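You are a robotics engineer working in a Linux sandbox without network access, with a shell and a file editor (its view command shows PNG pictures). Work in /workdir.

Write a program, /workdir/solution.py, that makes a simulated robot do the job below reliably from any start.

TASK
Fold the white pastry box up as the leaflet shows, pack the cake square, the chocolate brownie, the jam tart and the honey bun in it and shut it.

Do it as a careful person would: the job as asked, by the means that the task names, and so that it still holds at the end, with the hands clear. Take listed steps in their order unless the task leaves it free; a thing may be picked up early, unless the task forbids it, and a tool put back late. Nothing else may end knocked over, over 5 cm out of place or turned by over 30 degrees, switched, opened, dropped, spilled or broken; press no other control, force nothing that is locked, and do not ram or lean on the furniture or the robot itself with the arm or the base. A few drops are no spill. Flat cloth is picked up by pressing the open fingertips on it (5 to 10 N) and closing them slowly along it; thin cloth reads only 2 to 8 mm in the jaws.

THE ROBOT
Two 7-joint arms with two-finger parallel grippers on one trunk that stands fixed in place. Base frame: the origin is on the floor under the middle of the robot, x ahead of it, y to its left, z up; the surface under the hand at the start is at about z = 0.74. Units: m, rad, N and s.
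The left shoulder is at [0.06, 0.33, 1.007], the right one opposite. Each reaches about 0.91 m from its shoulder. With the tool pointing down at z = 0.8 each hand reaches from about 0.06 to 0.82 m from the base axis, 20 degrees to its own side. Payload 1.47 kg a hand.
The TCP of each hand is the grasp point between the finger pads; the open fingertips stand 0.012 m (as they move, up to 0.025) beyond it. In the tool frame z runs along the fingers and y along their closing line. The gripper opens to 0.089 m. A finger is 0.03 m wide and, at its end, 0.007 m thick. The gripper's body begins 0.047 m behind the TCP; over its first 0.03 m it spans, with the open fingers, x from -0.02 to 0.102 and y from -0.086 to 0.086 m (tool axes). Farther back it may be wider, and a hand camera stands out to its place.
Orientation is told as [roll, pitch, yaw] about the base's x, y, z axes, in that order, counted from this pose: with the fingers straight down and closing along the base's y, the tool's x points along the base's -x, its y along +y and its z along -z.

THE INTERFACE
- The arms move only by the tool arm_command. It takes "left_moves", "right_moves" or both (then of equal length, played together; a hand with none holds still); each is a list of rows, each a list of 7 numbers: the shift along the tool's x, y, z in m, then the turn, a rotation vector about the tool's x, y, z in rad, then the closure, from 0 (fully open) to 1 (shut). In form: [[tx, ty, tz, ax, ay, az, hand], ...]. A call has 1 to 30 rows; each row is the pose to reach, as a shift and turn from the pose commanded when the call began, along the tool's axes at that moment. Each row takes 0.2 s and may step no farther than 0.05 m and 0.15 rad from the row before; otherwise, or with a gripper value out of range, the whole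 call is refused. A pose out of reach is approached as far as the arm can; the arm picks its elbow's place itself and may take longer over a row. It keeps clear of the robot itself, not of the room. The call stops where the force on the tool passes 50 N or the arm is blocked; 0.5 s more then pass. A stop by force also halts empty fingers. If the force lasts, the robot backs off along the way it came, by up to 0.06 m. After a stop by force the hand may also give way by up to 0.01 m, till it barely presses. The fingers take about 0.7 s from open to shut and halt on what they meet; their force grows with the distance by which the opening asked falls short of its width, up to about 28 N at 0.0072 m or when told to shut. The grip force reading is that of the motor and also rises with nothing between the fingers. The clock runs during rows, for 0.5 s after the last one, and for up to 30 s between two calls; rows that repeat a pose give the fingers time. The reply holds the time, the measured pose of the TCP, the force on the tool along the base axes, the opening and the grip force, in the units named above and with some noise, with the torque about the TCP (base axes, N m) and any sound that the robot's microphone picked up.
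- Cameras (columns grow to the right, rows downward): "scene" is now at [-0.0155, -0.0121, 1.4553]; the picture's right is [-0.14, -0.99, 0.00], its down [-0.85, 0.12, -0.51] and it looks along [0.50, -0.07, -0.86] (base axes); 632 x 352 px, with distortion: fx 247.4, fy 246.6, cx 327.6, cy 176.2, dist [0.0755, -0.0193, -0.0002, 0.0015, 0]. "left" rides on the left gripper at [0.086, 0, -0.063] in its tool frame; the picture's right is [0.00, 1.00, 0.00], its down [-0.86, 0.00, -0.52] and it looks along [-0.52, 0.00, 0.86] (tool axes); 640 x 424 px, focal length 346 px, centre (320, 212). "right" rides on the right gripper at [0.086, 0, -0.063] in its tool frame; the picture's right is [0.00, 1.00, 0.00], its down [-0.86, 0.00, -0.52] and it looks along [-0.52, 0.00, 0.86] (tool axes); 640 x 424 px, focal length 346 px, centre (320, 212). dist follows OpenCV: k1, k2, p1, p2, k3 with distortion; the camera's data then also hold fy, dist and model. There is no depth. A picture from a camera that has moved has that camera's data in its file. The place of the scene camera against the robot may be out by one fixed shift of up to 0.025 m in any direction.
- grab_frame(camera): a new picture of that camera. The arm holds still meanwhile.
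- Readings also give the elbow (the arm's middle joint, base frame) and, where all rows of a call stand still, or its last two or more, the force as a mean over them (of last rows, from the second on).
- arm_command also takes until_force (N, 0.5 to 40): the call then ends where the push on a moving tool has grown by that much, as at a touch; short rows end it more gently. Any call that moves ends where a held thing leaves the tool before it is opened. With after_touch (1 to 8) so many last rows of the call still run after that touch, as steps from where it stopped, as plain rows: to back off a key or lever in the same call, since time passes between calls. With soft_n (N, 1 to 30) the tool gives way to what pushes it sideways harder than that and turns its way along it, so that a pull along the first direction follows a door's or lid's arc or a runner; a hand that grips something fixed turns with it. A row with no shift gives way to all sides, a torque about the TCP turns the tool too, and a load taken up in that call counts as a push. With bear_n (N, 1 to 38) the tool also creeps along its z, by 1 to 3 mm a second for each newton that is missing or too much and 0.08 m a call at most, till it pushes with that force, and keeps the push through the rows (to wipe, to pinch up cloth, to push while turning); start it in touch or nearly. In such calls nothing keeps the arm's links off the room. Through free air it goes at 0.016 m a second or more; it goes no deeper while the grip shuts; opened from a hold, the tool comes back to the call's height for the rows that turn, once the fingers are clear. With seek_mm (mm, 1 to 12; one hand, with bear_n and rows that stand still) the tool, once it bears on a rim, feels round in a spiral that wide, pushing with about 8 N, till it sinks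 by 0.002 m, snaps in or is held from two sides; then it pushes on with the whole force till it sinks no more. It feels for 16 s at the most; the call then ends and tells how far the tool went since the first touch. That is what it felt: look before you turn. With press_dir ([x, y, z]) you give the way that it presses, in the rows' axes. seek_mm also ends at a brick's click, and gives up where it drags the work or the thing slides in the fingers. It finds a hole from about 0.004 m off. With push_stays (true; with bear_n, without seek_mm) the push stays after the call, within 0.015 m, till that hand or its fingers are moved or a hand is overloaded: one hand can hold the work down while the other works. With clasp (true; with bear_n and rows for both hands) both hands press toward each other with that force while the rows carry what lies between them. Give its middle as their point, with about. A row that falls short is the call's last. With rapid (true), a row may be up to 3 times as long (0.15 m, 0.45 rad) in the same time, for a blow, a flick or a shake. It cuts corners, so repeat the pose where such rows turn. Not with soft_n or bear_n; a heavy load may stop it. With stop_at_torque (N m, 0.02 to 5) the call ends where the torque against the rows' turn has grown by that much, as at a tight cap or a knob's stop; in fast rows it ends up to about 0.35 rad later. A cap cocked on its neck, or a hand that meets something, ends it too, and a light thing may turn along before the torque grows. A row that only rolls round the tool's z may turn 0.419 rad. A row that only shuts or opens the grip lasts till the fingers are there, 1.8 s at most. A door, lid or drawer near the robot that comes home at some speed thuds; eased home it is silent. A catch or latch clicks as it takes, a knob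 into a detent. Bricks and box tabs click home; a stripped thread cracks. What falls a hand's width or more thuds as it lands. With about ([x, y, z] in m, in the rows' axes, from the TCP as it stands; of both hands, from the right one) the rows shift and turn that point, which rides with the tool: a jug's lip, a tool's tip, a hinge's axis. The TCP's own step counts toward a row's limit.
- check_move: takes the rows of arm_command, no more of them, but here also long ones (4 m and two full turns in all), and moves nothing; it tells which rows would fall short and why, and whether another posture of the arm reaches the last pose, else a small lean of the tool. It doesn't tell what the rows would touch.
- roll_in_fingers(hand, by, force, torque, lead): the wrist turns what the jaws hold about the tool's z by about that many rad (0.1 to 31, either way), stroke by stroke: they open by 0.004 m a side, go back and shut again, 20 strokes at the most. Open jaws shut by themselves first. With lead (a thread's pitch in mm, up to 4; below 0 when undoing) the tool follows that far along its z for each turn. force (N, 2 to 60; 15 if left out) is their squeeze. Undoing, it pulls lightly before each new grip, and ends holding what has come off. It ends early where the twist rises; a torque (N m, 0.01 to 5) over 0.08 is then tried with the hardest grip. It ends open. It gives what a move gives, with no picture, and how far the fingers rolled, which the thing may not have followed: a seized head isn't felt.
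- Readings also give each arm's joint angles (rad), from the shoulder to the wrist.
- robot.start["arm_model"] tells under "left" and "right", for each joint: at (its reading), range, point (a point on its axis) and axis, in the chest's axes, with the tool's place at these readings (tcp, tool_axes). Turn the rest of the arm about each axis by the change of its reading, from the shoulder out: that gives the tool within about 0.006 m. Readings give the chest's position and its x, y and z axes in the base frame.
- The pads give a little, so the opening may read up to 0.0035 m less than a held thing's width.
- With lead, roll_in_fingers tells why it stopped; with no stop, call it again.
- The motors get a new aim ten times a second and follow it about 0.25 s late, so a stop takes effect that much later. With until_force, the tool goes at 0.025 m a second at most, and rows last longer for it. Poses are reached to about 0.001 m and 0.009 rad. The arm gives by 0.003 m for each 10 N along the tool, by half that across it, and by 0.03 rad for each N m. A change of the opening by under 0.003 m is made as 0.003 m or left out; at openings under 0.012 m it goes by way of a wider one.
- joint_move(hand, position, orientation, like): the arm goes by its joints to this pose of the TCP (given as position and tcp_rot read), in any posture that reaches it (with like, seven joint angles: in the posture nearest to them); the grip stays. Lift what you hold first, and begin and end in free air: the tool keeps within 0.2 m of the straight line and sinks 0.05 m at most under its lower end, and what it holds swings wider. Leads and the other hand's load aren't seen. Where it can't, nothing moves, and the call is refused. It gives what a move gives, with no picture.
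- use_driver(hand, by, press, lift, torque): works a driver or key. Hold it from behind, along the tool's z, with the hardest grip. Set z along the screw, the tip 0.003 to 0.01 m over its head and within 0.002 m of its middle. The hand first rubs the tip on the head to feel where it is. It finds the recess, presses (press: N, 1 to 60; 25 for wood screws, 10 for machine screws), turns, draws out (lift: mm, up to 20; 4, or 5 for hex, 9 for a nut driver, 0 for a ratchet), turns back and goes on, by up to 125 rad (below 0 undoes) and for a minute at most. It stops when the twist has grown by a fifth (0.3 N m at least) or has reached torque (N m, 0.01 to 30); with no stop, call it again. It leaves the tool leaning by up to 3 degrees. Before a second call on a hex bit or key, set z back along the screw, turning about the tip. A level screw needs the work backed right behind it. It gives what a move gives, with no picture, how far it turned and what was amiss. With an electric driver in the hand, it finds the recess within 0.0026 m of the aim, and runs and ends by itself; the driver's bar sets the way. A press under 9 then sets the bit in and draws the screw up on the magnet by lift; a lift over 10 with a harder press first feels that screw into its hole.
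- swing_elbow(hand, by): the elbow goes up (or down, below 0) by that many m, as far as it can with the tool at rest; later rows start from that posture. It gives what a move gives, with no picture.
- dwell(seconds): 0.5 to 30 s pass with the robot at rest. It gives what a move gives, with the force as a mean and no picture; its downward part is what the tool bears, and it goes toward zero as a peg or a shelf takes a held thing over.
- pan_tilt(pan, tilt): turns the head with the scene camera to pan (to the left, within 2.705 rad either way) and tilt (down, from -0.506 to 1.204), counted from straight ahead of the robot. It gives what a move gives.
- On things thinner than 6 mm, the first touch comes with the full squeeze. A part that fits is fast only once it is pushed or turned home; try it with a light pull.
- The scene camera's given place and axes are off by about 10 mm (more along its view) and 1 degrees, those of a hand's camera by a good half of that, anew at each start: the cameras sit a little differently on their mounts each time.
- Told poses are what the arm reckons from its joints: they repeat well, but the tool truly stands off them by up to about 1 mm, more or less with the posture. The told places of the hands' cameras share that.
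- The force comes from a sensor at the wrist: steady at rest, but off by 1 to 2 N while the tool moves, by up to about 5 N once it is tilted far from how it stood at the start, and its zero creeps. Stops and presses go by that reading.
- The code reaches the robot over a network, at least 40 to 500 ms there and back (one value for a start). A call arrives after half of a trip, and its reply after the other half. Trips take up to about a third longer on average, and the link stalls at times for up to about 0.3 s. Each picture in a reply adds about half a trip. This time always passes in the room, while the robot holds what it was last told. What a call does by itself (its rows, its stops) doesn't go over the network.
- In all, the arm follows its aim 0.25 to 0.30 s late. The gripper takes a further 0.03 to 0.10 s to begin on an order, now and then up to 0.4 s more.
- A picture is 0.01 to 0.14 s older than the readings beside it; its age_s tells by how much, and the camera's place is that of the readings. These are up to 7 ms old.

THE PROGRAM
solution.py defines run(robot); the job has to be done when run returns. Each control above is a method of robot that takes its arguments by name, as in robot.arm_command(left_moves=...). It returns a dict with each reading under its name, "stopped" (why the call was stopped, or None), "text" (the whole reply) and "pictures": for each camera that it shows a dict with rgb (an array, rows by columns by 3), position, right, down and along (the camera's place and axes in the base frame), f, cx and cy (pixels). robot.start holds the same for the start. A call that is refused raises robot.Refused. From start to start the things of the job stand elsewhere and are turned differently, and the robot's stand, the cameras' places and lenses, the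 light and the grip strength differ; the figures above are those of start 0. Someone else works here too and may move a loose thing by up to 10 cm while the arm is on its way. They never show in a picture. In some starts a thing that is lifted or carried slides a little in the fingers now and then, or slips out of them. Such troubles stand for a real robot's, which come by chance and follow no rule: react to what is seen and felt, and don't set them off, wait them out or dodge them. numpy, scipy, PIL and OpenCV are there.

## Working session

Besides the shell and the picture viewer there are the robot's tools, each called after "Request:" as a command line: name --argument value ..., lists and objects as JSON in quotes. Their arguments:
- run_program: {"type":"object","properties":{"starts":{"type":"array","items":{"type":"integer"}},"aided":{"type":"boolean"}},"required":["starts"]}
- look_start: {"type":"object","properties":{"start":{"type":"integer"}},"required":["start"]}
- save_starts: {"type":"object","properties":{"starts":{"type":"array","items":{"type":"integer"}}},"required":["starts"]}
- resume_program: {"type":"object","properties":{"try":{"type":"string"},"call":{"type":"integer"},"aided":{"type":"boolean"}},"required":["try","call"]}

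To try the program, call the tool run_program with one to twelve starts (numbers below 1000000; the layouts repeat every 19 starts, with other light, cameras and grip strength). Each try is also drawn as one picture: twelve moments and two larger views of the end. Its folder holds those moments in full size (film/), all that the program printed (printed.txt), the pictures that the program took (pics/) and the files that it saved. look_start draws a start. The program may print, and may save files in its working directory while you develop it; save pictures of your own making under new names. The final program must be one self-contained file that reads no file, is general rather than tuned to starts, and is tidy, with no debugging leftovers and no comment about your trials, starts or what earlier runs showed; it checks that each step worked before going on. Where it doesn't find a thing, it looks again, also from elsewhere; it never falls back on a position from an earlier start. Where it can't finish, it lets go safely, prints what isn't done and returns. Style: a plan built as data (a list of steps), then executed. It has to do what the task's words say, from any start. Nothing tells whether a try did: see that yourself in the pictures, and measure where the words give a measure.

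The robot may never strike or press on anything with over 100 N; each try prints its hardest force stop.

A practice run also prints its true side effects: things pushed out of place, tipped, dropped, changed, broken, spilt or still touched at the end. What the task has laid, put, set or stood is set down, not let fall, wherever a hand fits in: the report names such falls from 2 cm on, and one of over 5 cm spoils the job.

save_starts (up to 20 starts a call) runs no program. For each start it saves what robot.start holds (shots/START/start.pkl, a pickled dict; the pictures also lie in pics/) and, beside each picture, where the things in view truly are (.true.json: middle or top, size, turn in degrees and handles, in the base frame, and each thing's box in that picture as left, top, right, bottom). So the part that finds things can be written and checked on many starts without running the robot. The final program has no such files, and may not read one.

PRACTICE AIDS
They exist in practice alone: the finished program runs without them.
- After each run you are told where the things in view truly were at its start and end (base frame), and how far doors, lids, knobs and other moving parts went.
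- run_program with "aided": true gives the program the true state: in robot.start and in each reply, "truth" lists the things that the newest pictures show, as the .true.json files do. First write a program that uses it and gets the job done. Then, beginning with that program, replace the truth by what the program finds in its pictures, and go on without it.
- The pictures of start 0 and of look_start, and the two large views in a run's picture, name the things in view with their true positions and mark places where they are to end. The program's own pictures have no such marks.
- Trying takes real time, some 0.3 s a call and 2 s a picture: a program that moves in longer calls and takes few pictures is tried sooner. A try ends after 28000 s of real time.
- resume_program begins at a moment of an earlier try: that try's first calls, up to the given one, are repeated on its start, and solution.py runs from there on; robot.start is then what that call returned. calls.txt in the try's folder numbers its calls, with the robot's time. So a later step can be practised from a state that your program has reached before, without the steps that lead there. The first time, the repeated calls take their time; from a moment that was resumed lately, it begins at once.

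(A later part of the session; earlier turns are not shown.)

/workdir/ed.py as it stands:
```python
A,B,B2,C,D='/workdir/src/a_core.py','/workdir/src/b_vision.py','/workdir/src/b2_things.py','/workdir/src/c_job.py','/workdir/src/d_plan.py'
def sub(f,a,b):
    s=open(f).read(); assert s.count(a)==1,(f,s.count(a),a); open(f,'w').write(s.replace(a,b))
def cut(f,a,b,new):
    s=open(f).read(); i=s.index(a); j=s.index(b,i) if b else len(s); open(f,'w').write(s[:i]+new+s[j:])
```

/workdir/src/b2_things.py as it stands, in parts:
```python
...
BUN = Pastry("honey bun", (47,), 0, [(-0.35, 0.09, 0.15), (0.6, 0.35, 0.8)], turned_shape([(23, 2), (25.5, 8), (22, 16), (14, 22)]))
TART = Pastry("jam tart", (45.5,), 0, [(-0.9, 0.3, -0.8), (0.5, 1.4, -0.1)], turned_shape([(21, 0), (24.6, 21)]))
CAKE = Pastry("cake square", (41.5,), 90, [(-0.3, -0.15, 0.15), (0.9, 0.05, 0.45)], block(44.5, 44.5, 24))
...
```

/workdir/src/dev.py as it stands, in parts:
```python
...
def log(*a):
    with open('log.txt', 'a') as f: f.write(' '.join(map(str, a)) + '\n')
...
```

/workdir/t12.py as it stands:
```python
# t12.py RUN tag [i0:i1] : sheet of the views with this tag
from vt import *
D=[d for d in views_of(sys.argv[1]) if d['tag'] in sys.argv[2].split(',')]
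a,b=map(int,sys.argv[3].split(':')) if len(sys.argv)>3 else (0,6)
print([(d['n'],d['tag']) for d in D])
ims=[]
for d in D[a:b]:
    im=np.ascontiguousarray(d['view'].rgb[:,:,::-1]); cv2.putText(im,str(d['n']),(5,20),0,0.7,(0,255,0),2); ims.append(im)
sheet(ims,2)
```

Request:
run_program --starts '[1,2,3,4,5,6]' --aided true

```text
start 1: the program ran to its end; ended at 517 s after 230 calls; force stops 1, the hardest at 50 N; side effects: none; picture: runs/066_start1/film.png
truly, at the start (base frame, m): white pastry box middle [0.439, -0.166, 0.741], turned 164.0 degrees; cake square middle [0.362, 0.241, 0.752], turned 145.0 degrees; white pastry box inside top [0.439, -0.167, 0.743], turned 164.0 degrees; chocolate brownie middle [0.438, 0.163, 0.751], turned -160.0 degrees; jam tart middle [0.544, 0.113, 0.75], turned -88.0 degrees; honey bun middle [0.319, 0.035, 0.752], turned 121.0 degrees; white pastry box front wall middle [0.47, -0.059, 0.741], turned to -0.0 degrees (shut 90.0, open 0.0); white pastry box wall top middle [0.478, -0.032, 0.741], turned to -0.0 degrees (shut 90.0, open 0.0); white pastry box inner wall middle [0.486, -0.006, 0.741], turned to 0.0 degrees (shut 90.0, open 0.0); white pastry box right front ear middle [0.369, -0.028, 0.741], turned to -0.0 degrees (shut 90.0, open 0.0); white pastry box left front ear middle [0.572, -0.087, 0.741], turned to -0.0 degrees (shut 90.0, open 0.0); white pastry box right side middle [0.337, -0.136, 0.741], turned to 0.0 degrees (shut 90.0, open 0.0); white pastry box left side middle [0.541, -0.195, 0.741], turned to 0.0 degrees (shut 90.0, open 0.0); white pastry box back wall middle [0.408, -0.272, 0.741], turned to -0.0 degrees (shut 90.0, open 0.0); white pastry box right back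 ear middle [0.307, -0.243, 0.741], turned to 0.0 degrees (shut 90.0, open 0.0); white pastry box left back ear middle [0.51, -0.301, 0.741], turned to 0.0 degrees (shut 90.0, open 0.0)
truly, at the end (base frame, m): white pastry box middle [0.363, -0.234, 0.742], turned 156.0 degrees; cake square middle [0.362, 0.241, 0.752], turned 145.0 degrees; white pastry box inside top [0.363, -0.235, 0.743], turned 156.0 degrees; chocolate brownie middle [0.438, 0.163, 0.751], turned -160.0 degrees; jam tart middle [0.544, 0.113, 0.75], turned -88.0 degrees; honey bun middle [0.319, 0.035, 0.752], turned 121.0 degrees; white pastry box inner wall middle [0.401, -0.146, 0.795], turned to 71.8 degrees (shut 90.0, open 0.0); white pastry box right front ear middle [0.342, -0.135, 0.773], turned to 91.7 degrees (shut 90.0, open 0.0); white pastry box wall top middle [0.41, -0.126, 0.783], turned to 35.6 degrees (shut 90.0, open 0.0); white pastry box right side middle [0.283, -0.199, 0.765], turned to 75.1 degrees (shut 90.0, open 0.0); white pastry box front wall middle [0.404, -0.14, 0.761], turned to 51.1 degrees (shut 90.0, open 0.0); white pastry box left back ear middle [0.386, -0.331, 0.771], turned to 96.9 degrees (shut 90.0, open 0.0); white pastry box left front ear middle [0.45, -0.18, 0.772], turned to 87.8 degrees (shut 90.0, open 0.0); white pastry box right back ear middle [0.27, -0.292, 0.772], turned to 73.3 degrees (shut 90.0, open 0.0); white pastry box back wall middle [0.319, -0.336, 0.742], turned to 2.0 degrees (shut 90.0, open 0.0); white pastry box left side middle [0.443, -0.268, 0.766], turned to 77.6 degrees (shut 90.0, open 0.0)
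truly, parts that move: white pastry box front wall turns from 90 (shut) to 0 (open) degrees: -0 at the start, -0.2 to 93 on the way, 51.1 at the end; white pastry box wall top turns from 90 (shut) to 0 (open) degrees: -0 at the start, -0 to 90.4 on the way, 35.6 at the end; white pastry box inner wall turns from 90 (shut) to 0 (open) degrees: 0 at the start, 0 to 123.5 on the way, 71.8 at the end; white pastry box right front ear turns from 90 (shut) to 0 (open) degrees: -0 at the start, -4.5 to 172 on the way, 91.7 at the end; white pastry box left front ear turns from 90 (shut) to 0 (open) degrees: -0 at the start, -14.3 to 172 on the way, 87.8 at the end; white pastry box right side turns from 90 (shut) to 0 (open) degrees: 0 at the start, 0 to 137.9 on the way, 75.1 at the end; white pastry box left side turns from 90 (shut) to 0 (open) degrees: 0 at the start, 0 to 141.4 on the way, 77.6 at the end; white pastry box back wall turns from 90 (shut) to 0 (open) degrees: -0 at the start, -1.9 to 25 on the way, 2 at the end
Could not roll the inner wall over the ears: dev. Not done: roll the inner wall over the ears; raise the back wall; fold the lid's wings and flap; square the wings; pack the chocolate brownie; pack the honey bun; pack the jam tart; pack the cake square; slide the box to the middle; shut the lid

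start 2: the program ran to its end; ended at 529 s after 269 calls; force stops 0; side effects: none; picture: runs/066_start2/film.png
truly, at the start (base frame, m): white pastry box middle [0.454, -0.206, 0.741], turned 171.0 degrees; cake square middle [0.641, 0.042, 0.752], turned 146.0 degrees; white pastry box inside top [0.454, -0.208, 0.743], turned 171.0 degrees; chocolate brownie middle [0.492, 0.086, 0.751], turned 179.0 degrees; jam tart middle [0.361, 0.242, 0.75], turned -45.0 degrees; honey bun middle [0.342, 0.079, 0.752], turned 29.0 degrees; white pastry box back wall middle [0.436, -0.316, 0.741], turned to -0.0 degrees (shut 90.0, open 0.0); white pastry box left side middle [0.559, -0.223, 0.741], turned to 0.0 degrees (shut 90.0, open 0.0); white pastry box left back ear middle [0.541, -0.333, 0.741], turned to 0.0 degrees (shut 90.0, open 0.0); box leaflet middle [0.696, -0.241, 0.873], turned -95.0 degrees; white pastry box right side middle [0.35, -0.188, 0.741], turned to 0.0 degrees (shut 90.0, open 0.0); white pastry box right back ear middle [0.332, -0.298, 0.741], turned to 0.0 degrees (shut 90.0, open 0.0); white pastry box lid middle [0.419, -0.42, 0.741], turned to 0.0 degrees (shut 90.0, open 0.0); white pastry box front wall middle [0.473, -0.096, 0.741], turned to -0.0 degrees (shut 90.0, open 0.0); folded yellow t-shirt middle [0.41, 0.401, 0.77], turned -89.0 degrees; t-shirt leaflet middle [0.739, 0.3, 0.873], turned -90.0 degrees
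truly, at the end (base frame, m): white pastry box inside top [0.421, 0.005, 0.743], turned -179.0 degrees; white pastry box wall top middle [0.42, 0.09, 0.791], turned to 87.9 degrees (shut 90.0, open 0.0); white pastry box lid flap middle [0.42, 0.082, 0.767], turned to 86.2 degrees (shut 90.0, open 0.0); white pastry box inner wall middle [0.42, 0.086, 0.767], turned to 91.3 degrees (shut 90.0, open 0.0); white pastry box front wall middle [0.42, 0.093, 0.766], turned to 89.4 degrees (shut 90.0, open 0.0); white pastry box lid middle [0.421, 0.0, 0.789], turned to 93.5 degrees (shut 90.0, open 0.0); white pastry box left lid wing middle [0.497, 0.003, 0.77], turned to 91.2 degrees (shut 90.0, open 0.0); white pastry box right lid wing middle [0.344, 0.001, 0.77], turned to 91.0 degrees (shut 90.0, open 0.0); white pastry box left side middle [0.502, 0.008, 0.766], turned to 90.0 degrees (shut 90.0, open 0.0); white pastry box right side middle [0.339, 0.006, 0.766], turned to 89.4 degrees (shut 90.0, open 0.0); white pastry box back wall middle [0.422, -0.081, 0.766], turned to 87.5 degrees (shut 90.0, open 0.0); folded yellow t-shirt middle [0.41, 0.401, 0.77], turned -89.0 degrees; box leaflet middle [0.696, -0.241, 0.873], turned -95.0 degrees; folded pink t-shirt middle [0.416, 0.407, 0.75], turned -91.0 degrees; t-shirt leaflet middle [0.739, 0.3, 0.873], turned -90.0 degrees
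truly, parts that move: white pastry box back wall turns from 90 (shut) to 0 (open) degrees: -0 at the start, -0 to 91.3 on the way, 87.5 at the end; white pastry box left side turns from 90 (shut) to 0 (open) degrees: 0 at the start, 0 to 141.9 on the way, 90 at the end; white pastry box left back ear turns from 90 (shut) to 0 (open) degrees: 0 at the start, -15.3 to 172 on the way, 89.7 at the end; white pastry box right side turns from 90 (shut) to 0 (open) degrees: 0 at the start, 0 to 137.4 on the way, 89.4 at the end; white pastry box right back ear turns from 90 (shut) to 0 (open) degrees: 0 at the start, -4.9 to 172 on the way, 89.9 at the end; white pastry box lid turns from 90 (shut) to 0 (open) degrees: 0 at the start, -2.1 to 93.5 on the way, 93.5 at the end; white pastry box front wall turns from 90 (shut) to 0 (open) degrees: -0 at the start, -0 to 93.2 on the way, 89.4 at the end; white pastry box wall top turns from 90 (shut) to 0 (open) degrees: -0 at the start, -0 to 97.3 on the way, 87.9 at the end

start 3: the program ran to its end; ended at 584 s after 283 calls; force stops 0; side effects: none; picture: runs/066_start3/film.png
truly, at the start (base frame, m): white pastry box middle [0.426, -0.116, 0.741], turned 166.0 degrees; cake square middle [0.445, 0.227, 0.752], turned 149.0 degrees; white pastry box inside top [0.426, -0.118, 0.743], turned 166.0 degrees; chocolate brownie middle [0.33, 0.243, 0.751], turned -156.0 degrees; jam tart middle [0.348, 0.153, 0.75], turned -22.0 degrees; honey bun middle [0.578, 0.166, 0.752], turned 25.0 degrees; white pastry box right side middle [0.323, -0.091, 0.741], turned to 0.0 degrees (shut 90.0, open 0.0); white pastry box back wall middle [0.4, -0.224, 0.741], turned to -0.0 degrees (shut 90.0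, open 0.0); white pastry box right back ear middle [0.297, -0.199, 0.741], turned to 0.0 degrees (shut 90.0, open 0.0); folded yellow t-shirt middle [0.41, 0.451, 0.77], turned -89.0 degrees; white pastry box front wall middle [0.453, -0.008, 0.741], turned to -0.0 degrees (shut 90.0, open 0.0); white pastry box right front ear middle [0.35, 0.018, 0.741], turned to -0.0 degrees (shut 90.0, open 0.0); white pastry box inner wall middle [0.465, 0.046, 0.741], turned to 0.0 degrees (shut 90.0, open 0.0); white pastry box left side middle [0.53, -0.141, 0.741], turned to 0.0 degrees (shut 90.0, open 0.0); white pastry box wall top middle [0.459, 0.019, 0.741], turned to -0.0 degrees (shut 90.0, open 0.0); folded pink t-shirt middle [0.416, 0.457, 0.75], turned -91.0 degrees
truly, at the end (base frame, m): white pastry box inside top [0.42, 0.002, 0.743], turned 180.0 degrees; white pastry box wall top middle [0.421, 0.087, 0.791], turned to 88.9 degrees (shut 90.0, open 0.0); white pastry box lid flap middle [0.421, 0.079, 0.77], turned to 87.0 degrees (shut 90.0, open 0.0); white pastry box inner wall middle [0.421, 0.083, 0.766], turned to 90.3 degrees (shut 90.0, open 0.0); white pastry box front wall middle [0.421, 0.091, 0.766], turned to 89.4 degrees (shut 90.0, open 0.0); white pastry box lid middle [0.42, -0.003, 0.79], turned to 92.7 degrees (shut 90.0, open 0.0); white pastry box right lid wing middle [0.343, 0.0, 0.771], turned to 90.9 degrees (shut 90.0, open 0.0); white pastry box left lid wing middle [0.497, -0.001, 0.771], turned to 90.9 degrees (shut 90.0, open 0.0); white pastry box right side middle [0.338, 0.004, 0.766], turned to 89.3 degrees (shut 90.0, open 0.0); white pastry box left side middle [0.502, 0.003, 0.766], turned to 89.8 degrees (shut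 90.0, open 0.0); white pastry box back wall middle [0.419, -0.084, 0.766], turned to 87.5 degrees (shut 90.0, open 0.0); box leaflet middle [0.691, -0.234, 0.873], turned -93.0 degrees; folded yellow t-shirt middle [0.41, 0.451, 0.77], turned -89.0 degrees; folded pink t-shirt middle [0.416, 0.457, 0.75], turned -91.0 degrees; t-shirt leaflet middle [0.739, 0.35, 0.873], turned -90.0 degrees
truly, parts that move: white pastry box right side turns from 90 (shut) to 0 (open) degrees: 0 at the start, 0 to 138.7 on the way, 89.3 at the end; white pastry box back wall turns from 90 (shut) to 0 (open) degrees: -0 at the start, -0.7 to 91 on the way, 87.5 at the end; white pastry box right back ear turns from 90 (shut) to 0 (open) degrees: 0 at the start, -6.1 to 172 on the way, 89.9 at the end; white pastry box front wall turns from 90 (shut) to 0 (open) degrees: -0 at the start, -0 to 93.8 on the way, 89.4 at the end; white pastry box right front ear turns from 90 (shut) to 0 (open) degrees: -0 at the start, -5.7 to 172 on the way, 89.6 at the end; white pastry box inner wall turns from 90 (shut) to 0 (open) degrees: 0 at the start, 0 to 108.6 on the way, 90.3 at the end; white pastry box left side turns from 90 (shut) to 0 (open) degrees: 0 at the start, 0 to 140.2 on the way, 89.8 at the end; white pastry box wall top turns from 90 (shut) to 0 (open) degrees: -0 at the start, -0 to 98.7 on the way, 88.9 at the end

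start 4: the program ran to its end; ended at 579 s after 365 calls; force stops 0; side effects: none; picture: runs/066_start4/film.png
truly, at the start (base frame, m): white pastry box middle [0.393, -0.148, 0.741], turned 168.0 degrees; cake square middle [0.411, 0.146, 0.752], turned -46.0 degrees; white pastry box inside top [0.393, -0.15, 0.743], turned 168.0 degrees; chocolate brownie middle [0.524, 0.178, 0.751], turned -121.0 degrees; jam tart middle [0.329, 0.177, 0.75], turned 116.0 degrees; honey bun middle [0.257, 0.083, 0.752], turned 36.0 degrees; white pastry box left side middle [0.497, -0.171, 0.741], turned to 0.0 degrees (shut 90.0, open 0.0); white pastry box front wall middle [0.417, -0.039, 0.741], turned to -0.0 degrees (shut 90.0, open 0.0); white pastry box left front ear middle [0.521, -0.061, 0.741], turned to -0.0 degrees (shut 90.0, open 0.0); white pastry box wall top middle [0.423, -0.012, 0.741], turned to -0.0 degrees (shut 90.0, open 0.0); box leaflet middle [0.66, -0.187, 0.873], turned -91.0 degrees; white pastry box inner wall middle [0.429, 0.015, 0.741], turned to 0.0 degrees (shut 90.0, open 0.0); white pastry box right side middle [0.29, -0.125, 0.741], turned to 0.0 degrees (shut 90.0, open 0.0); white pastry box back wall middle [0.369, -0.257, 0.741], turned to -0.0 degrees (shut 90.0, open 0.0); white pastry box left back ear middle [0.473, -0.279, 0.741], turned to 0.0 degrees (shut 90.0, open 0.0); white pastry box right front ear middle [0.314, -0.015, 0.741], turned to -0.0 degrees (shut 90.0, open 0.0)
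truly, at the end (base frame, m): white pastry box middle [0.423, -0.152, 0.741], turned -180.0 degrees; cake square middle [0.411, 0.146, 0.752], turned -46.0 degrees; white pastry box inside top [0.423, -0.154, 0.743], turned -180.0 degrees; chocolate brownie middle [0.379, -0.176, 0.754], turned -179.0 degrees; jam tart middle [0.329, 0.177, 0.75], turned 116.0 degrees; honey bun middle [0.402, -0.111, 0.755], turned 52.0 degrees; white pastry box lid flap middle [0.425, -0.434, 0.847], turned to 63.9 degrees (shut 90.0, open 0.0); white pastry box right lid wing middle [0.348, -0.355, 0.813], turned to 91.8 degrees (shut 90.0, open 0.0); white pastry box lid middle [0.424, -0.359, 0.794], turned to -0.3 degrees (shut 90.0, open 0.0); white pastry box left lid wing middle [0.501, -0.353, 0.813], turned to 91.3 degrees (shut 90.0, open 0.0); white pastry box back wall middle [0.423, -0.262, 0.751], turned to 23.9 degrees (shut 90.0, open 0.0); white pastry box wall top middle [0.422, -0.069, 0.791], turned to 87.9 degrees (shut 90.0, open 0.0); white pastry box right back ear middle [0.369, -0.237, 0.766], turned to 88.4 degrees (shut 90.0, open 0.0); white pastry box left back ear middle [0.477, -0.235, 0.766], turned to 89.6 degrees (shut 90.0, open 0.0); white pastry box front wall middle [0.422, -0.066, 0.766], turned to 89.4 degrees (shut 90.0, open 0.0); folded yellow t-shirt middle [0.36, 0.451, 0.77], turned -89.0 degrees
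truly, parts that move: white pastry box left side turns from 90 (shut) to 0 (open) degrees: 0 at the start, 0 to 140.8 on the way, 89.8 at the end; white pastry box front wall turns from 90 (shut) to 0 (open) degrees: -0 at the start, -0 to 94.1 on the way, 89.4 at the end; white pastry box left front ear turns from 90 (shut) to 0 (open) degrees: -0 at the start, -13 to 172 on the way, 89.6 at the end; white pastry box wall top turns from 90 (shut) to 0 (open) degrees: -0 at the start, -0 to 98.8 on the way, 87.9 at the end; white pastry box inner wall turns from 90 (shut) to 0 (open) degrees: 0 at the start, 0 to 110.1 on the way, 91.3 at the end; white pastry box right side turns from 90 (shut) to 0 (open) degrees: 0 at the start, 0 to 137.9 on the way, 89.1 at the end; white pastry box back wall turns from 90 (shut) to 0 (open) degrees: -0 at the start, -0 to 91.5 on the way, 23.9 at the end; white pastry box left back ear turns from 90 (shut) to 0 (open) degrees: 0 at the start, -13 to 172 on the way, 89.6 at the end
Could not pack the jam tart: dev. Not done: pack the jam tart; pack the cake square; slide the box to the middle; shut the lid

start 5: the program ran to its end; ended at 603 s after 351 calls; force stops 0; side effects: none; picture: runs/066_start5/film.png
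truly, at the start (base frame, m): white pastry box middle [0.375, -0.214, 0.741], turned 179.0 degrees; cake square middle [0.36, 0.121, 0.752], turned 99.0 degrees; white pastry box inside top [0.375, -0.215, 0.743], turned 179.0 degrees; chocolate brownie middle [0.517, 0.07, 0.751], turned -48.0 degrees; jam tart middle [0.524, 0.187, 0.75], turned -27.0 degrees; honey bun middle [0.266, 0.071, 0.752], turned -99.0 degrees; white pastry box left side middle [0.482, -0.216, 0.741], turned to 0.0 degrees (shut 90.0, open 0.0); white pastry box front wall middle [0.377, -0.102, 0.741], turned to -0.0 degrees (shut 90.0, open 0.0); white pastry box left front ear middle [0.483, -0.103, 0.741], turned to -0.0 degrees (shut 90.0, open 0.0); white pastry box back wall middle [0.373, -0.325, 0.741], turned to -0.0 degrees (shut 90.0, open 0.0); white pastry box wall top middle [0.378, -0.074, 0.741], turned to -0.0 degrees (shut 90.0, open 0.0); white pastry box left back ear middle [0.479, -0.326, 0.741], turned to 0.0 degrees (shut 90.0, open 0.0); white pastry box right side middle [0.269, -0.212, 0.741], turned to 0.0 degrees (shut 90.0, open 0.0); folded yellow t-shirt middle [0.36, 0.351, 0.77], turned -89.0 degrees; t-shirt leaflet middle [0.689, 0.25, 0.873], turned -90.0 degrees; box leaflet middle [0.656, -0.287, 0.873], turned -94.0 degrees
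truly, at the end (base frame, m): white pastry box middle [0.415, -0.162, 0.741], turned 180.0 degrees; cake square middle [0.36, 0.121, 0.752], turned 99.0 degrees; white pastry box inside top [0.415, -0.163, 0.743], turned 180.0 degrees; chocolate brownie middle [0.372, -0.185, 0.754], turned -90.0 degrees; jam tart middle [0.524, 0.187, 0.75], turned -27.0 degrees; honey bun middle [0.394, -0.12, 0.755], turned -83.0 degrees; white pastry box lid flap middle [0.415, -0.444, 0.845], turned to 64.9 degrees (shut 90.0, open 0.0); white pastry box right lid wing middle [0.338, -0.364, 0.812], turned to 91.9 degrees (shut 90.0, open 0.0); white pastry box lid middle [0.415, -0.368, 0.793], turned to -0.4 degrees (shut 90.0, open 0.0); white pastry box left lid wing middle [0.491, -0.364, 0.812], turned to 91.6 degrees (shut 90.0, open 0.0); white pastry box back wall middle [0.415, -0.271, 0.751], turned to 23.5 degrees (shut 90.0, open 0.0); white pastry box wall top middle [0.415, -0.078, 0.791], turned to 88.4 degrees (shut 90.0, open 0.0); folded yellow t-shirt middle [0.36, 0.351, 0.77], turned -89.0 degrees; white pastry box right back ear middle [0.36, -0.245, 0.766], turned to 90.5 degrees (shut 90.0, open 0.0); white pastry box left back ear middle [0.469, -0.245, 0.766], turned to 89.6 degrees (shut 90.0, open 0.0); white pastry box front wall middle [0.415, -0.075, 0.766], turned to 89.4 degrees (shut 90.0, open 0.0)
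truly, parts that move: white pastry box left side turns from 90 (shut) to 0 (open) degrees: 0 at the start, 0 to 141.8 on the way, 89.8 at the end; white pastry box front wall turns from 90 (shut) to 0 (open) degrees: -0 at the start, -0 to 94.2 on the way, 89.4 at the end; white pastry box left front ear turns from 90 (shut) to 0 (open) degrees: -0 at the start, -14.9 to 172 on the way, 89.6 at the end; white pastry box back wall turns from 90 (shut) to 0 (open) degrees: -0 at the start, -0 to 91.3 on the way, 23.5 at the end; white pastry box wall top turns from 90 (shut) to 0 (open) degrees: -0 at the start, -0 to 95.7 on the way, 88.4 at the end; white pastry box left back ear turns from 90 (shut) to 0 (open) degrees: 0 at the start, -14.9 to 172 on the way, 89.6 at the end; white pastry box right side turns from 90 (shut) to 0 (open) degrees: 0 at the start, 0 to 138.1 on the way, 89.1 at the end; white pastry box inner wall turns from 90 (shut) to 0 (open) degrees: 0 at the start, 0 to 104.6 on the way, 90.8 at the end
Could not pack the jam tart: dev. Not done: pack the jam tart; pack the cake square; slide the box to the middle; shut the lid

start 6: the program ran to its end; ended at 612 s after 359 calls; force stops 0; side effects: none; picture: runs/066_start6/film.png
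truly, at the start (base frame, m): white pastry box middle [0.318, -0.004, 0.741], turned 175.0 degrees; cake square middle [0.493, 0.188, 0.752], turned -11.0 degrees; white pastry box inside top [0.318, -0.005, 0.743], turned 175.0 degrees; chocolate brownie middle [0.542, 0.287, 0.751], turned 87.0 degrees; jam tart middle [0.471, 0.282, 0.75], turned -1.0 degrees; honey bun middle [0.364, 0.293, 0.752], turned -9.0 degrees; folded yellow t-shirt middle [0.36, 0.501, 0.77], turned -89.0 degrees; white pastry box left side middle [0.424, -0.014, 0.741], turned to -0.0 degrees (shut 90.0, open 0.0); folded pink t-shirt middle [0.366, 0.506, 0.75], turned -91.0 degrees; box leaflet middle [0.599, -0.194, 0.873], turned -98.0 degrees; white pastry box left back ear middle [0.413, -0.124, 0.741], turned to 0.0 degrees (shut 90.0, open 0.0); white pastry box left front ear middle [0.434, 0.098, 0.741], turned to -0.0 degrees (shut 90.0, open 0.0); t-shirt leaflet middle [0.689, 0.4, 0.873], turned -90.0 degrees; white pastry box back wall middle [0.307, -0.114, 0.741], turned to -0.0 degrees (shut 90.0, open 0.0); white pastry box front wall middle [0.328, 0.107, 0.741], turned to -0.0 degrees (shut 90.0, open 0.0); white pastry box left lid wing middle [0.393, -0.232, 0.741], turned to 0.0 degrees (shut 90.0, open 0.0)
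truly, at the end (base frame, m): white pastry box middle [0.35, -0.055, 0.741], turned 180.0 degrees; cake square middle [0.493, 0.188, 0.752], turned -11.0 degrees; white pastry box inside top [0.35, -0.056, 0.743], turned 180.0 degrees; chocolate brownie middle [0.308, -0.077, 0.754], turned 0.0 degrees; jam tart middle [0.471, 0.282, 0.75], turned -1.0 degrees; honey bun middle [0.33, -0.015, 0.755], turned 7.0 degrees; white pastry box lid flap middle [0.35, -0.337, 0.846], turned to 64.4 degrees (shut 90.0, open 0.0); white pastry box right lid wing middle [0.274, -0.256, 0.812], turned to 92.1 degrees (shut 90.0, open 0.0); white pastry box lid middle [0.35, -0.261, 0.793], turned to -0.4 degrees (shut 90.0, open 0.0); white pastry box left lid wing middle [0.427, -0.257, 0.812], turned to 91.9 degrees (shut 90.0, open 0.0); white pastry box back wall middle [0.35, -0.164, 0.751], turned to 23.6 degrees (shut 90.0, open 0.0); white pastry box wall top middle [0.351, 0.029, 0.791], turned to 86.2 degrees (shut 90.0, open 0.0); white pastry box right back ear middle [0.296, -0.137, 0.766], turned to 91.3 degrees (shut 90.0, open 0.0); white pastry box left back ear middle [0.404, -0.138, 0.766], turned to 89.9 degrees (shut 90.0, open 0.0); white pastry box front wall middle [0.351, 0.032, 0.766], turned to 89.4 degrees (shut 90.0, open 0.0); white pastry box inner wall middle [0.351, 0.025, 0.767], turned to 92.9 degrees (shut 90.0, open 0.0)
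truly, parts that move: white pastry box left side turns from 90 (shut) to 0 (open) degrees: -0 at the start, -0 to 141.2 on the way, 90.4 at the end; white pastry box left back ear turns from 90 (shut) to 0 (open) degrees: 0 at the start, -13.8 to 172 on the way, 89.9 at the end; white pastry box left front ear turns from 90 (shut) to 0 (open) degrees: -0 at the start, -13.8 to 172 on the way, 89.6 at the end; white pastry box back wall turns from 90 (shut) to 0 (open) degrees: -0 at the start, -0.2 to 91.1 on the way, 23.6 at the end; white pastry box front wall turns from 90 (shut) to 0 (open) degrees: -0 at the start, -0 to 95.4 on the way, 89.4 at the end; white pastry box left lid wing turns from 90 (shut) to 0 (open) degrees: 0 at the start, 0 to 172 on the way, 91.9 at the end; white pastry box inner wall turns from 90 (shut) to 0 (open) degrees: 0 at the start, -0.4 to 107.4 on the way, 92.9 at the end; white pastry box lid turns from 90 (shut) to 0 (open) degrees: 0 at the start, -2 to 4.7 on the way, -0.4 at the end
Could not pack the jam tart: dev. Not done: pack the jam tart; pack the cake square; slide the box to the middle; shut the lid
```

```bash
cd /workdir; cat > lf <<'E'
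#!/bin/bash
# lf RUN : only the troubles and the steps' call numbers
for d in /workdir/runs/$1*; do echo "## $(basename $d): $(grep -E '^== |!!|^FAILED' $d/log.txt | sed -E 's/^== ([0-9]+) .* after call ([0-9]+).*/\1@\2/; s/^  !! /!/; s/^== end ([0-9]+).*/end@\1/' | cut -c1-70 | paste -sd' ')"; done
E
chmod +x lf; ./lf 066; python3 t12.py 066_start4 17 0:4
```

```text
## 066_start1: 0@0 1@11 2@13 3@30 4@42 5@52 6@63 !the arm was stopped: stopped in row 11 (left hand): the force on the  7@74 8@86 9@98 10@106 11@120 !the arm was stopped: stopped in row 4 (left hand): the arm was blocke !the box is not to be made out FAILED Failed('the box is not to be made out')  !dev end@230
## 066_start2: 0@0 1@11 2@13 3@31 4@43 5@53 6@64 7@75 8@87 9@99 10@107 11@120 12@146 13@154 14@175 15@189 16@203 17@217 18@231 19@245 20@252 end@269
## 066_start3: 0@0 1@11 2@13 3@44 4@56 5@66 6@78 7@89 8@101 9@113 10@121 11@134 12@160 13@168 14@189 15@203 16@217 17@231 18@245 19@259 20@266 end@283
## 066_start4: 0@0 1@11 2@13 3@37 4@49 5@59 6@70 7@81 8@93 9@105 10@113 11@126 12@152 13@160 14@181 15@195 16@211 17@225 !the jam tart is not seen in the tray !the jam tart is not seen in the tray !the jam tart is not seen in the tray !the jam tart is not seen in the tray !the jam tart is not seen in the tray FAILED Failed(Failed('the jam tart is not seen in the tray'))  !dev end@365
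## 066_start5: 0@0 1@11 2@15 3@25 4@37 5@47 6@58 7@69 8@81 9@93 10@101 11@114 12@140 13@148 14@169 15@183 16@197 17@211 !the jam tart is not seen in the tray !the jam tart is not seen in the tray !the jam tart is not seen in the tray !the jam tart is not seen in the tray !the jam tart is not seen in the tray FAILED Failed(Failed('the jam tart is not seen in the tray'))  !dev end@351
## 066_start6: 0@0 1@11 2@13 3@30 4@43 5@53 6@64 7@75 8@87 9@99 10@107 11@121 12@146 13@154 14@175 15@189 16@204 17@219 !the jam tart is not seen in the tray !the jam tart is not seen in the tray !the jam tart is not seen in the tray !the jam tart is not seen in the tray !the jam tart is not seen in the tray FAILED Failed(Failed('the jam tart is not seen in the tray'))  !dev end@359
[(227, '17'), (229, '17'), (232, '17'), (234, '17'), (236, '17'), (239, '17'), (241, '17'), (243, '17'), (246, '17'), (248, '17'), (250, '17'), (253, '17'), (255, '17'), (257, '17'), (260, '17'), (262, '17'), (264, '17'), (267, '17'), (269, '17'), (271, '17'), (274, '17'), (276, '17'), (278, '17'), (281, '17'), (283, '17'), (285, '17'), (288, '17'), (290, '17'), (292, '17'), (295, '17'), (297, '17'), (299, '17'), (302, '17'), (304, '17'), (306, '17'), (309, '17'), (311, '17'), (313, '17'), (316, '17'), (318, '17'), (320, '17'), (323, '17'), (325, '17'), (327, '17'), (330, '17'), (332, '17'), (334, '17'), (337, '17'), (339, '17'), (341, '17'), (344, '17'), (346, '17'), (348, '17'), (351, '17'), (353, '17'), (355, '17'), (358, '17'), (360, '17'), (362, '17'), (365, '17')]
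```

View /workdir/v/a.png

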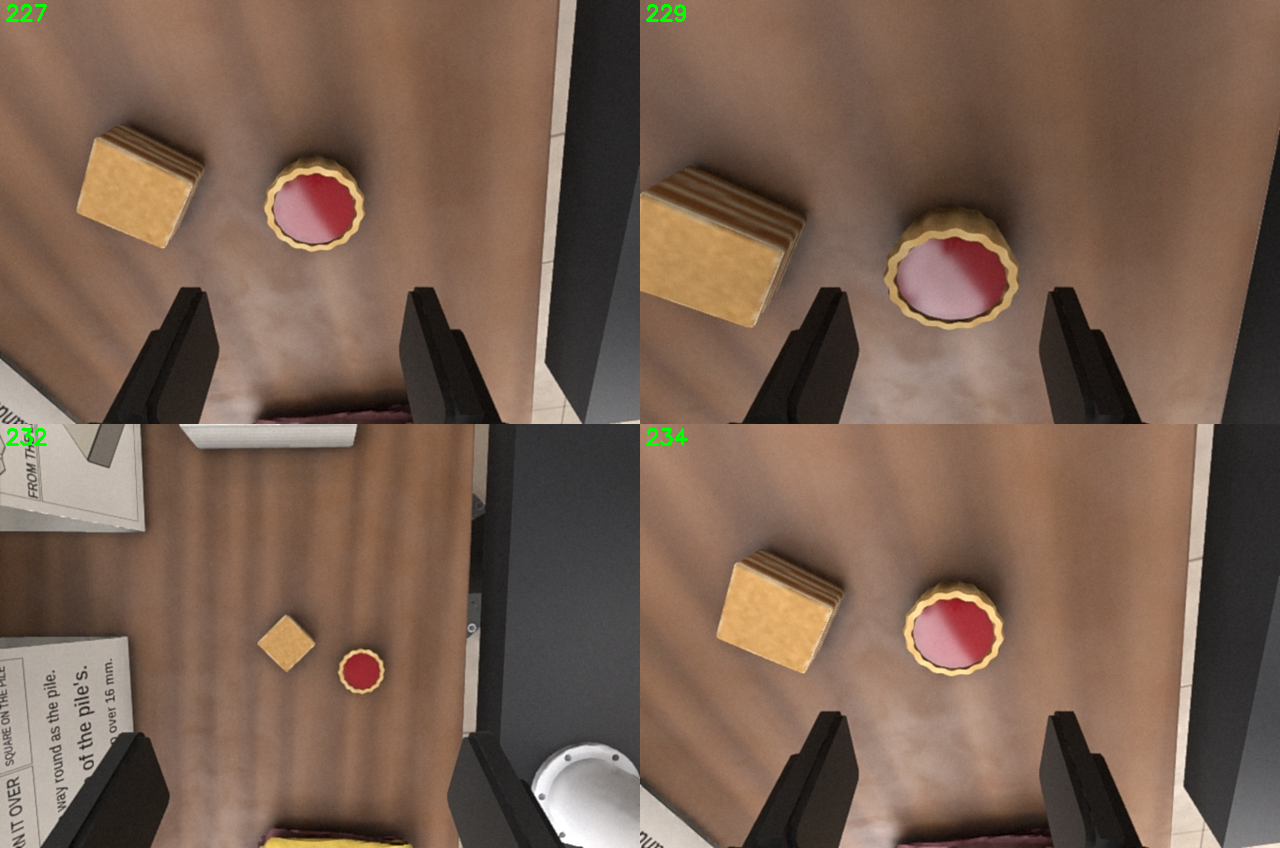

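```bash
cd /workdir && W=170 ./lg 066_start1 6 | sed -E 's/stops so far.*//'; W=150 ./lg 066_start1 10 11 | sed -E 's/stops so far[^|]*//' | head -56
```

```text
== 6 fold the far back ear in after call 63 t=126.7
   64 fold_far_bac:1 L[1,41,107]F[-1,-1,-1]g0/23  d[-1,-2]+0 
   65 fold_far_bac:1 L[1,40,12]F[-1,-1,-1]g0/23  d[-1,-2]+0 
   66 fold_far_bac:1 L[2,39,8]F[-7,7,21]g0/22  d[1,-3]+0 
   67 fold_ear:19 R[117,-127,86]F[1,0,0]g0/22  d[1,-3]+0 
   68 fold_ear:20 R[53,-140,25]F[0,0,0]g0/22 fbe=56 d[0,-4]-1 
   69 fold_ear:22 R[84,-62,25]F[0,0,0]g8/28 fs=89 fbe=172 d[4,-4]-1 
  !! the arm was stopped: stopped in row 11 (left hand): the force on the tool passed its limit at 50 N (the readings are from after the stop); 
   70 let_go:7 L[4,44,150]F[-1,-1,-1]g0/23  d[5,-4]-1 
   71 let_go:7 R[83,-69,150]F[0,0,0]g30/0 fs=75 fbe=98 bw=4 d[9,-3]-2 
   72 look_down:4 L[-2,84,194]F[-1,-1,0]g89/0 R[14,-152,203]F[0,0,0]g89/0  d[9,-3]-2 
  true ns=72 fbe=98 nbe=92 bw=4 x=388 y=-200 yaw=-3 | err y=2.2
== 10 raise the front wall after call 106 t=234.6
   107 raise_front_:12 L[-1,164,113]F[-1,0,0]g50/0  d[0,-2]+0 
   108 raise_front_:13 R[1,-51,100]F[0,0,0]g0/23  d[0,-2]+0 
   109 raise_front_:13 R[0,-50,6]F[0,0,0]g0/23  d[0,-2]+0 
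   110 raise_front_:13 R[1,-50,3]F[-5,-1,17]g0/22  d[0,-3]+0 
   111 raise_front_:15 L[0,93,50]F[0,2,1]g3/24 fw=80 d[1,-2]+0 
   112 raise_front_:18 L[0,82,51]F[1,3,2]g3/25 ffe=103 nfe=100 fw=93 d[1,-2]+0 
   113 raise_front_:19 R[0,-51,77]F[0,0,0]g0/23 ffe=92 nfe=92 fw=90 wt=5 d[0,-7]+0 
   114 raise_front_:22 L[0,84,50]F[0,-1,1]g3/25 R[60,-269,149]F[0,0,0]g0/23 fw=81 wt=10 iw=3 d[0,-11]+0 
   115 raise_front_:23 L[1,126,34]F[1,0,12]g4/26 fw=41 wt=90 iw=8 d[2,2]+0 
   116 raise_front_:24 L[-1,102,127]F[0,-1,0]g40/0 fw=45 wt=47 iw=1 d[0,-3]+0 
   117 look_down:4 L[-3,83,193]F[-1,0,0]g89/0 R[17,-152,205]F[0,0,0]g89/0  d[0,-3]+0 
  true ns=73 ffe=92 nfe=91 fbe=97 nbe=92 fw=45 wt=47 bw=4 x=380 y=-183 yaw=-2 | err ffe=12.3 nfe=12.7 wt=-3.7
== 11 roll the inner wall over the ears after call 120 t=276.0
   121 roll_inner_w:16 L[0,115,132]F[-2,-1,0]g76/0  d[-1,-1]+0 
   122 roll_inner_w:17 L[0,100,52]F[-1,-1,0]g76/0  d[-1,-1]+0 
   123 brace_sides:11 R[-2,-89,105]F[-1,0,0]g89/0  d[-1,-1]+0 
   124 brace_sides:12 R[1,-88,42]F[-1,0,7]g58/0.6 fs=91 ns=92 d[0,-1]+0 
   125 brace_sides:13 R[2,-88,39]F[0,0,10]g59/1.7  d[0,-1]+0 
   126 roll_inner_w:19 L[0,67,76]F[-2,1,0]g73/0.9 fw=90 d[0,-2]+0 
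   127 roll_inner_w:20 L[1,64,41]F[-7,3,23]g55/27 ffe=124 fbe=111 fw=81 wt=90 iw=14 d[-1,-5]-1 
   128 roll_inner_w:22 L[1,64,40]F[-7,-3,30]g55/28  d[-1,-5]-1 
   129 roll_inner_w:32 L[1,67,34]F[-3,-8,18]g53/23 ffe=118 fbe=109 nbe=91 fw=75 iw=20 d[-1,-3]-1 
   130 roll_inner_w:32 L[1,75,26]F[-4,-2,12]g50/26 nbe=88 fw=81 wt=30 iw=84 d[-2,1]-1 
   131 roll_inner_w:32 L[2,81,25]F[-3,5,12]g49/24 fs=90 ffe=88 nbe=92 fw=63 wt=32 iw=89 d[-2,-3]-2 
   132 roll_inner_w:32 L[1,79,24]F[-4,2,14]g48/27 ffe=94 fbe=111 fw=68 wt=23 iw=99 d[-2,-4]-2 
   133 roll_inner_w:32 L[1,78,24]F[-4,7,15]g48/27  d[-2,-4]-2 
   134 roll_inner_w:32 L[1,79,24]F[-4,0,18]g48/28 ffe=89 nfe=89 d[-2,-4]-2 
   135 roll_inner_w:32 L[1,81,21]F[-5,4,17]g48/28 ffe=96 wt=26 iw=95 d[-2,-4]-2 
   136 roll_inner_w:32 L[2,81,20]F[-5,4,15]g49/28 ffe=104 fbe=113 fw=67 wt=29 iw=93 d[-2,-5]-2 
   137 roll_inner_w:32 L[0,77,20]F[-2,1,4]g48/28 fs=88 ffe=86 fbe=123 nbe=104 fw=49 d[-4,-14]-2 
   138 roll_inner_w:32 L[0,76,21]F[-2,-2,2]g50/27 fs=92 ffe=129 fw=62 d[-4,-13]-2 
   139 roll_inner_w:32 L[-1,80,19]F[-4,1,2]g48/28 fs=89 ffe=94 fw=50 d[-5,-12]-2 
   140 roll_inner_w:32 L[-1,78,20]F[-4,0,6]g48/28 ffe=133 nfe=92 fw=58 d[-5,-12]-2 
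   141 roll_inner_w:32 L[0,76,20]F[-3,3,7]g48/28 nbe=103 d[-4,-14]-2 
   142 roll_inner_w:32 L[0,77,20]F[-3,-4,10]g48/28 ffe=126 d[-4,-14]-2 
   143 roll_inner_w:32 L[1,81,13]F[0,-2,3]g34/25 fs=76 ns=77 ffe=92 fbe=131 fw=52 wt=45 iw=50 d[-6,-25]-1 | stopp
   144 roll_inner_w:32 L[1,82,13]F[0,-2,5]g35/25  d[-6,-24]-1 
   145 roll_inner_w:32 L[-1,80,18]F[-5,1,15]g28/26 fw=59 wt=38 iw=36 d[-8,-23]-1 
   146 roll_inner_w:32 L[2,79,19]F[-1,2,7]g14/28 fbe=136 nbe=110 fw=46 wt=31 iw=22 d[-7,-33]-2 
   147 roll_inner_w:32 L[2,74,26]F[-2,-2,14]g13/28 nbe=107 fw=63 wt=32 iw=19 d[-7,-31]-2 
   148 roll_inner_w:32 L[2,78,22]F[-3,-1,9]g13/27 fw=51 iw=18 d[-7,-31]-2 
   149 roll_inner_w:32 L[4,77,25]F[-3,1,21]g12/28 fbe=130 nbe=92 fw=60 iw=16 d[-5,-29]-1 
   150 roll_inner_w:32 L[-1,77,14]F[0,-1,0]g26/0 fbe=131 fw=43 wt=45 iw=36 d[-4,-34]+1 
   151 roll_inner_w:32 L[2,80,17]F[-1,-1,10]g20/28 fw=47 wt=42 iw=27 d[-5,-30]-1 
   152 roll_inner_w:32 L[2,79,21]F[-3,1,18]g19/27 fw=56 iw=25 d[-4,-29]+0 
   153 roll_inner_w:32 L[3,78,21]F[-1,0,18]g18/24  d[-4,-29]-1 
   154 roll_inner_w:35 L[0,83,59]F[0,0,1]g3/25 fbe=100 fw=17 wt=39 iw=35 d[-1,-54]+0 
   155 roll_inner_w:37 L[0,80,39]F[-7,4,23]g4/26 fbe=98 fw=-0 wt=8 iw=90 d[-1,-57]+0 
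   156 roll_inner_w:38 L[0,83,107]F[0,-1,-1]g3/25 fw=16 wt=27 iw=36 bw=10 tilt=12 d[-2,-47]+0 
   157 roll_inner_w:39 R[0,-89,39]F[0,0,0]g58/0  d[-2,-47]+0 
   158 roll_inner_w:40 R[1,-89,119]F[0,0,0]g58/0  d[-2,-48]+0 
   159 look_down:4 L[-3,84,194]F[-1,-1,0]g89/0 R[16,-151,209]F[0,0,0]g88/0 bw=3 tilt=0 d[-3,-45]-1 
   163 look_down:4 L[26,109,243]F[-1,-1,0]g89/0 R[44,-113,259]F[0,0,0]g88/0  d[-3,-45]-1 
   166 look_down:4 L[-22,43,283]F[-2,-1,-1]g89/0 R[-4,-171,298]F[0,0,0]g88/0  d[-3,-45]-1 
  true fs=73 ns=75 ffe=91 nfe=91 fbe=97 nbe=92 fw=18 wt=27 iw=36 bw=3 x=376 y=-227 yaw=-3 | err ffe=12.7 nfe=13.1 fw=16.2 wt=14.5 iw=-36.7 y=2.3
```

```bash
cd /workdir && python3 - <<'E'
from ed import *
sub(B2,"[(-0.9, 0.3, -0.8), (0.5, 1.4, -0.1)]","[(-0.9, 0.0, -0.8), (0.7, 1.4, -0.17)]")
E
python3 pset.py | cut -c1-100 >/dev/null; OMP_NUM_THREADS=1 timeout 500 python3 ptest.py | cut -c1-700
```

```text
chocolate brownie ok 141 miss 1 false 23 yawbad [('shot12', -88), ('shot57', -90)]
  miss ['shot13']
  false [('054_start17:199:hovhoney bun', '', [420.0, 252.0], [422.0, 258.0]), ('054_start17:235:hovcake square', '', [426.0, 254.0], [422.0, 258.0]), ('058_start17:13:1', 'seen', [425.0, 254.0], [423.0, 258.0]), ('066_start6:221:17', '', [651.0, 256.0], [308.0, -77.0]), ('066_start6:228:17', '', [650.0, 253.0], [308.0, -77.0]), ('066_start6:235:17', '', [649.0, 267.0], [308.0, -77.0]), ('066_start6:242:17', '', [650.0, 256.0], [308.0, -77.0]), ('066_start6:249:17', '', [650.0, 259.0], [308.0, -77.0]), ('066_start6:256:17', '', [650.0, 256.0], [308.0, -77.0]), ('066_start6:263:17', '', [650.0, 256.0], [308.0, -77.0]), ('066_start6:270:17', '', [650.0, 259.0], [308.0, -77.0]), ('066_start6:27
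honey bun ok 103 miss 0 false 1 yawbad []
  miss []
  false [('054_start17:216:hovjam tart', 'seen', [366.0, 138.0], [369.0, 143.0])]
jam tart ok 294 miss 0 false 0 yawbad []
  miss []
  false []
cake square ok 223 miss 0 false 0 yawbad []
  miss []
  false []
```

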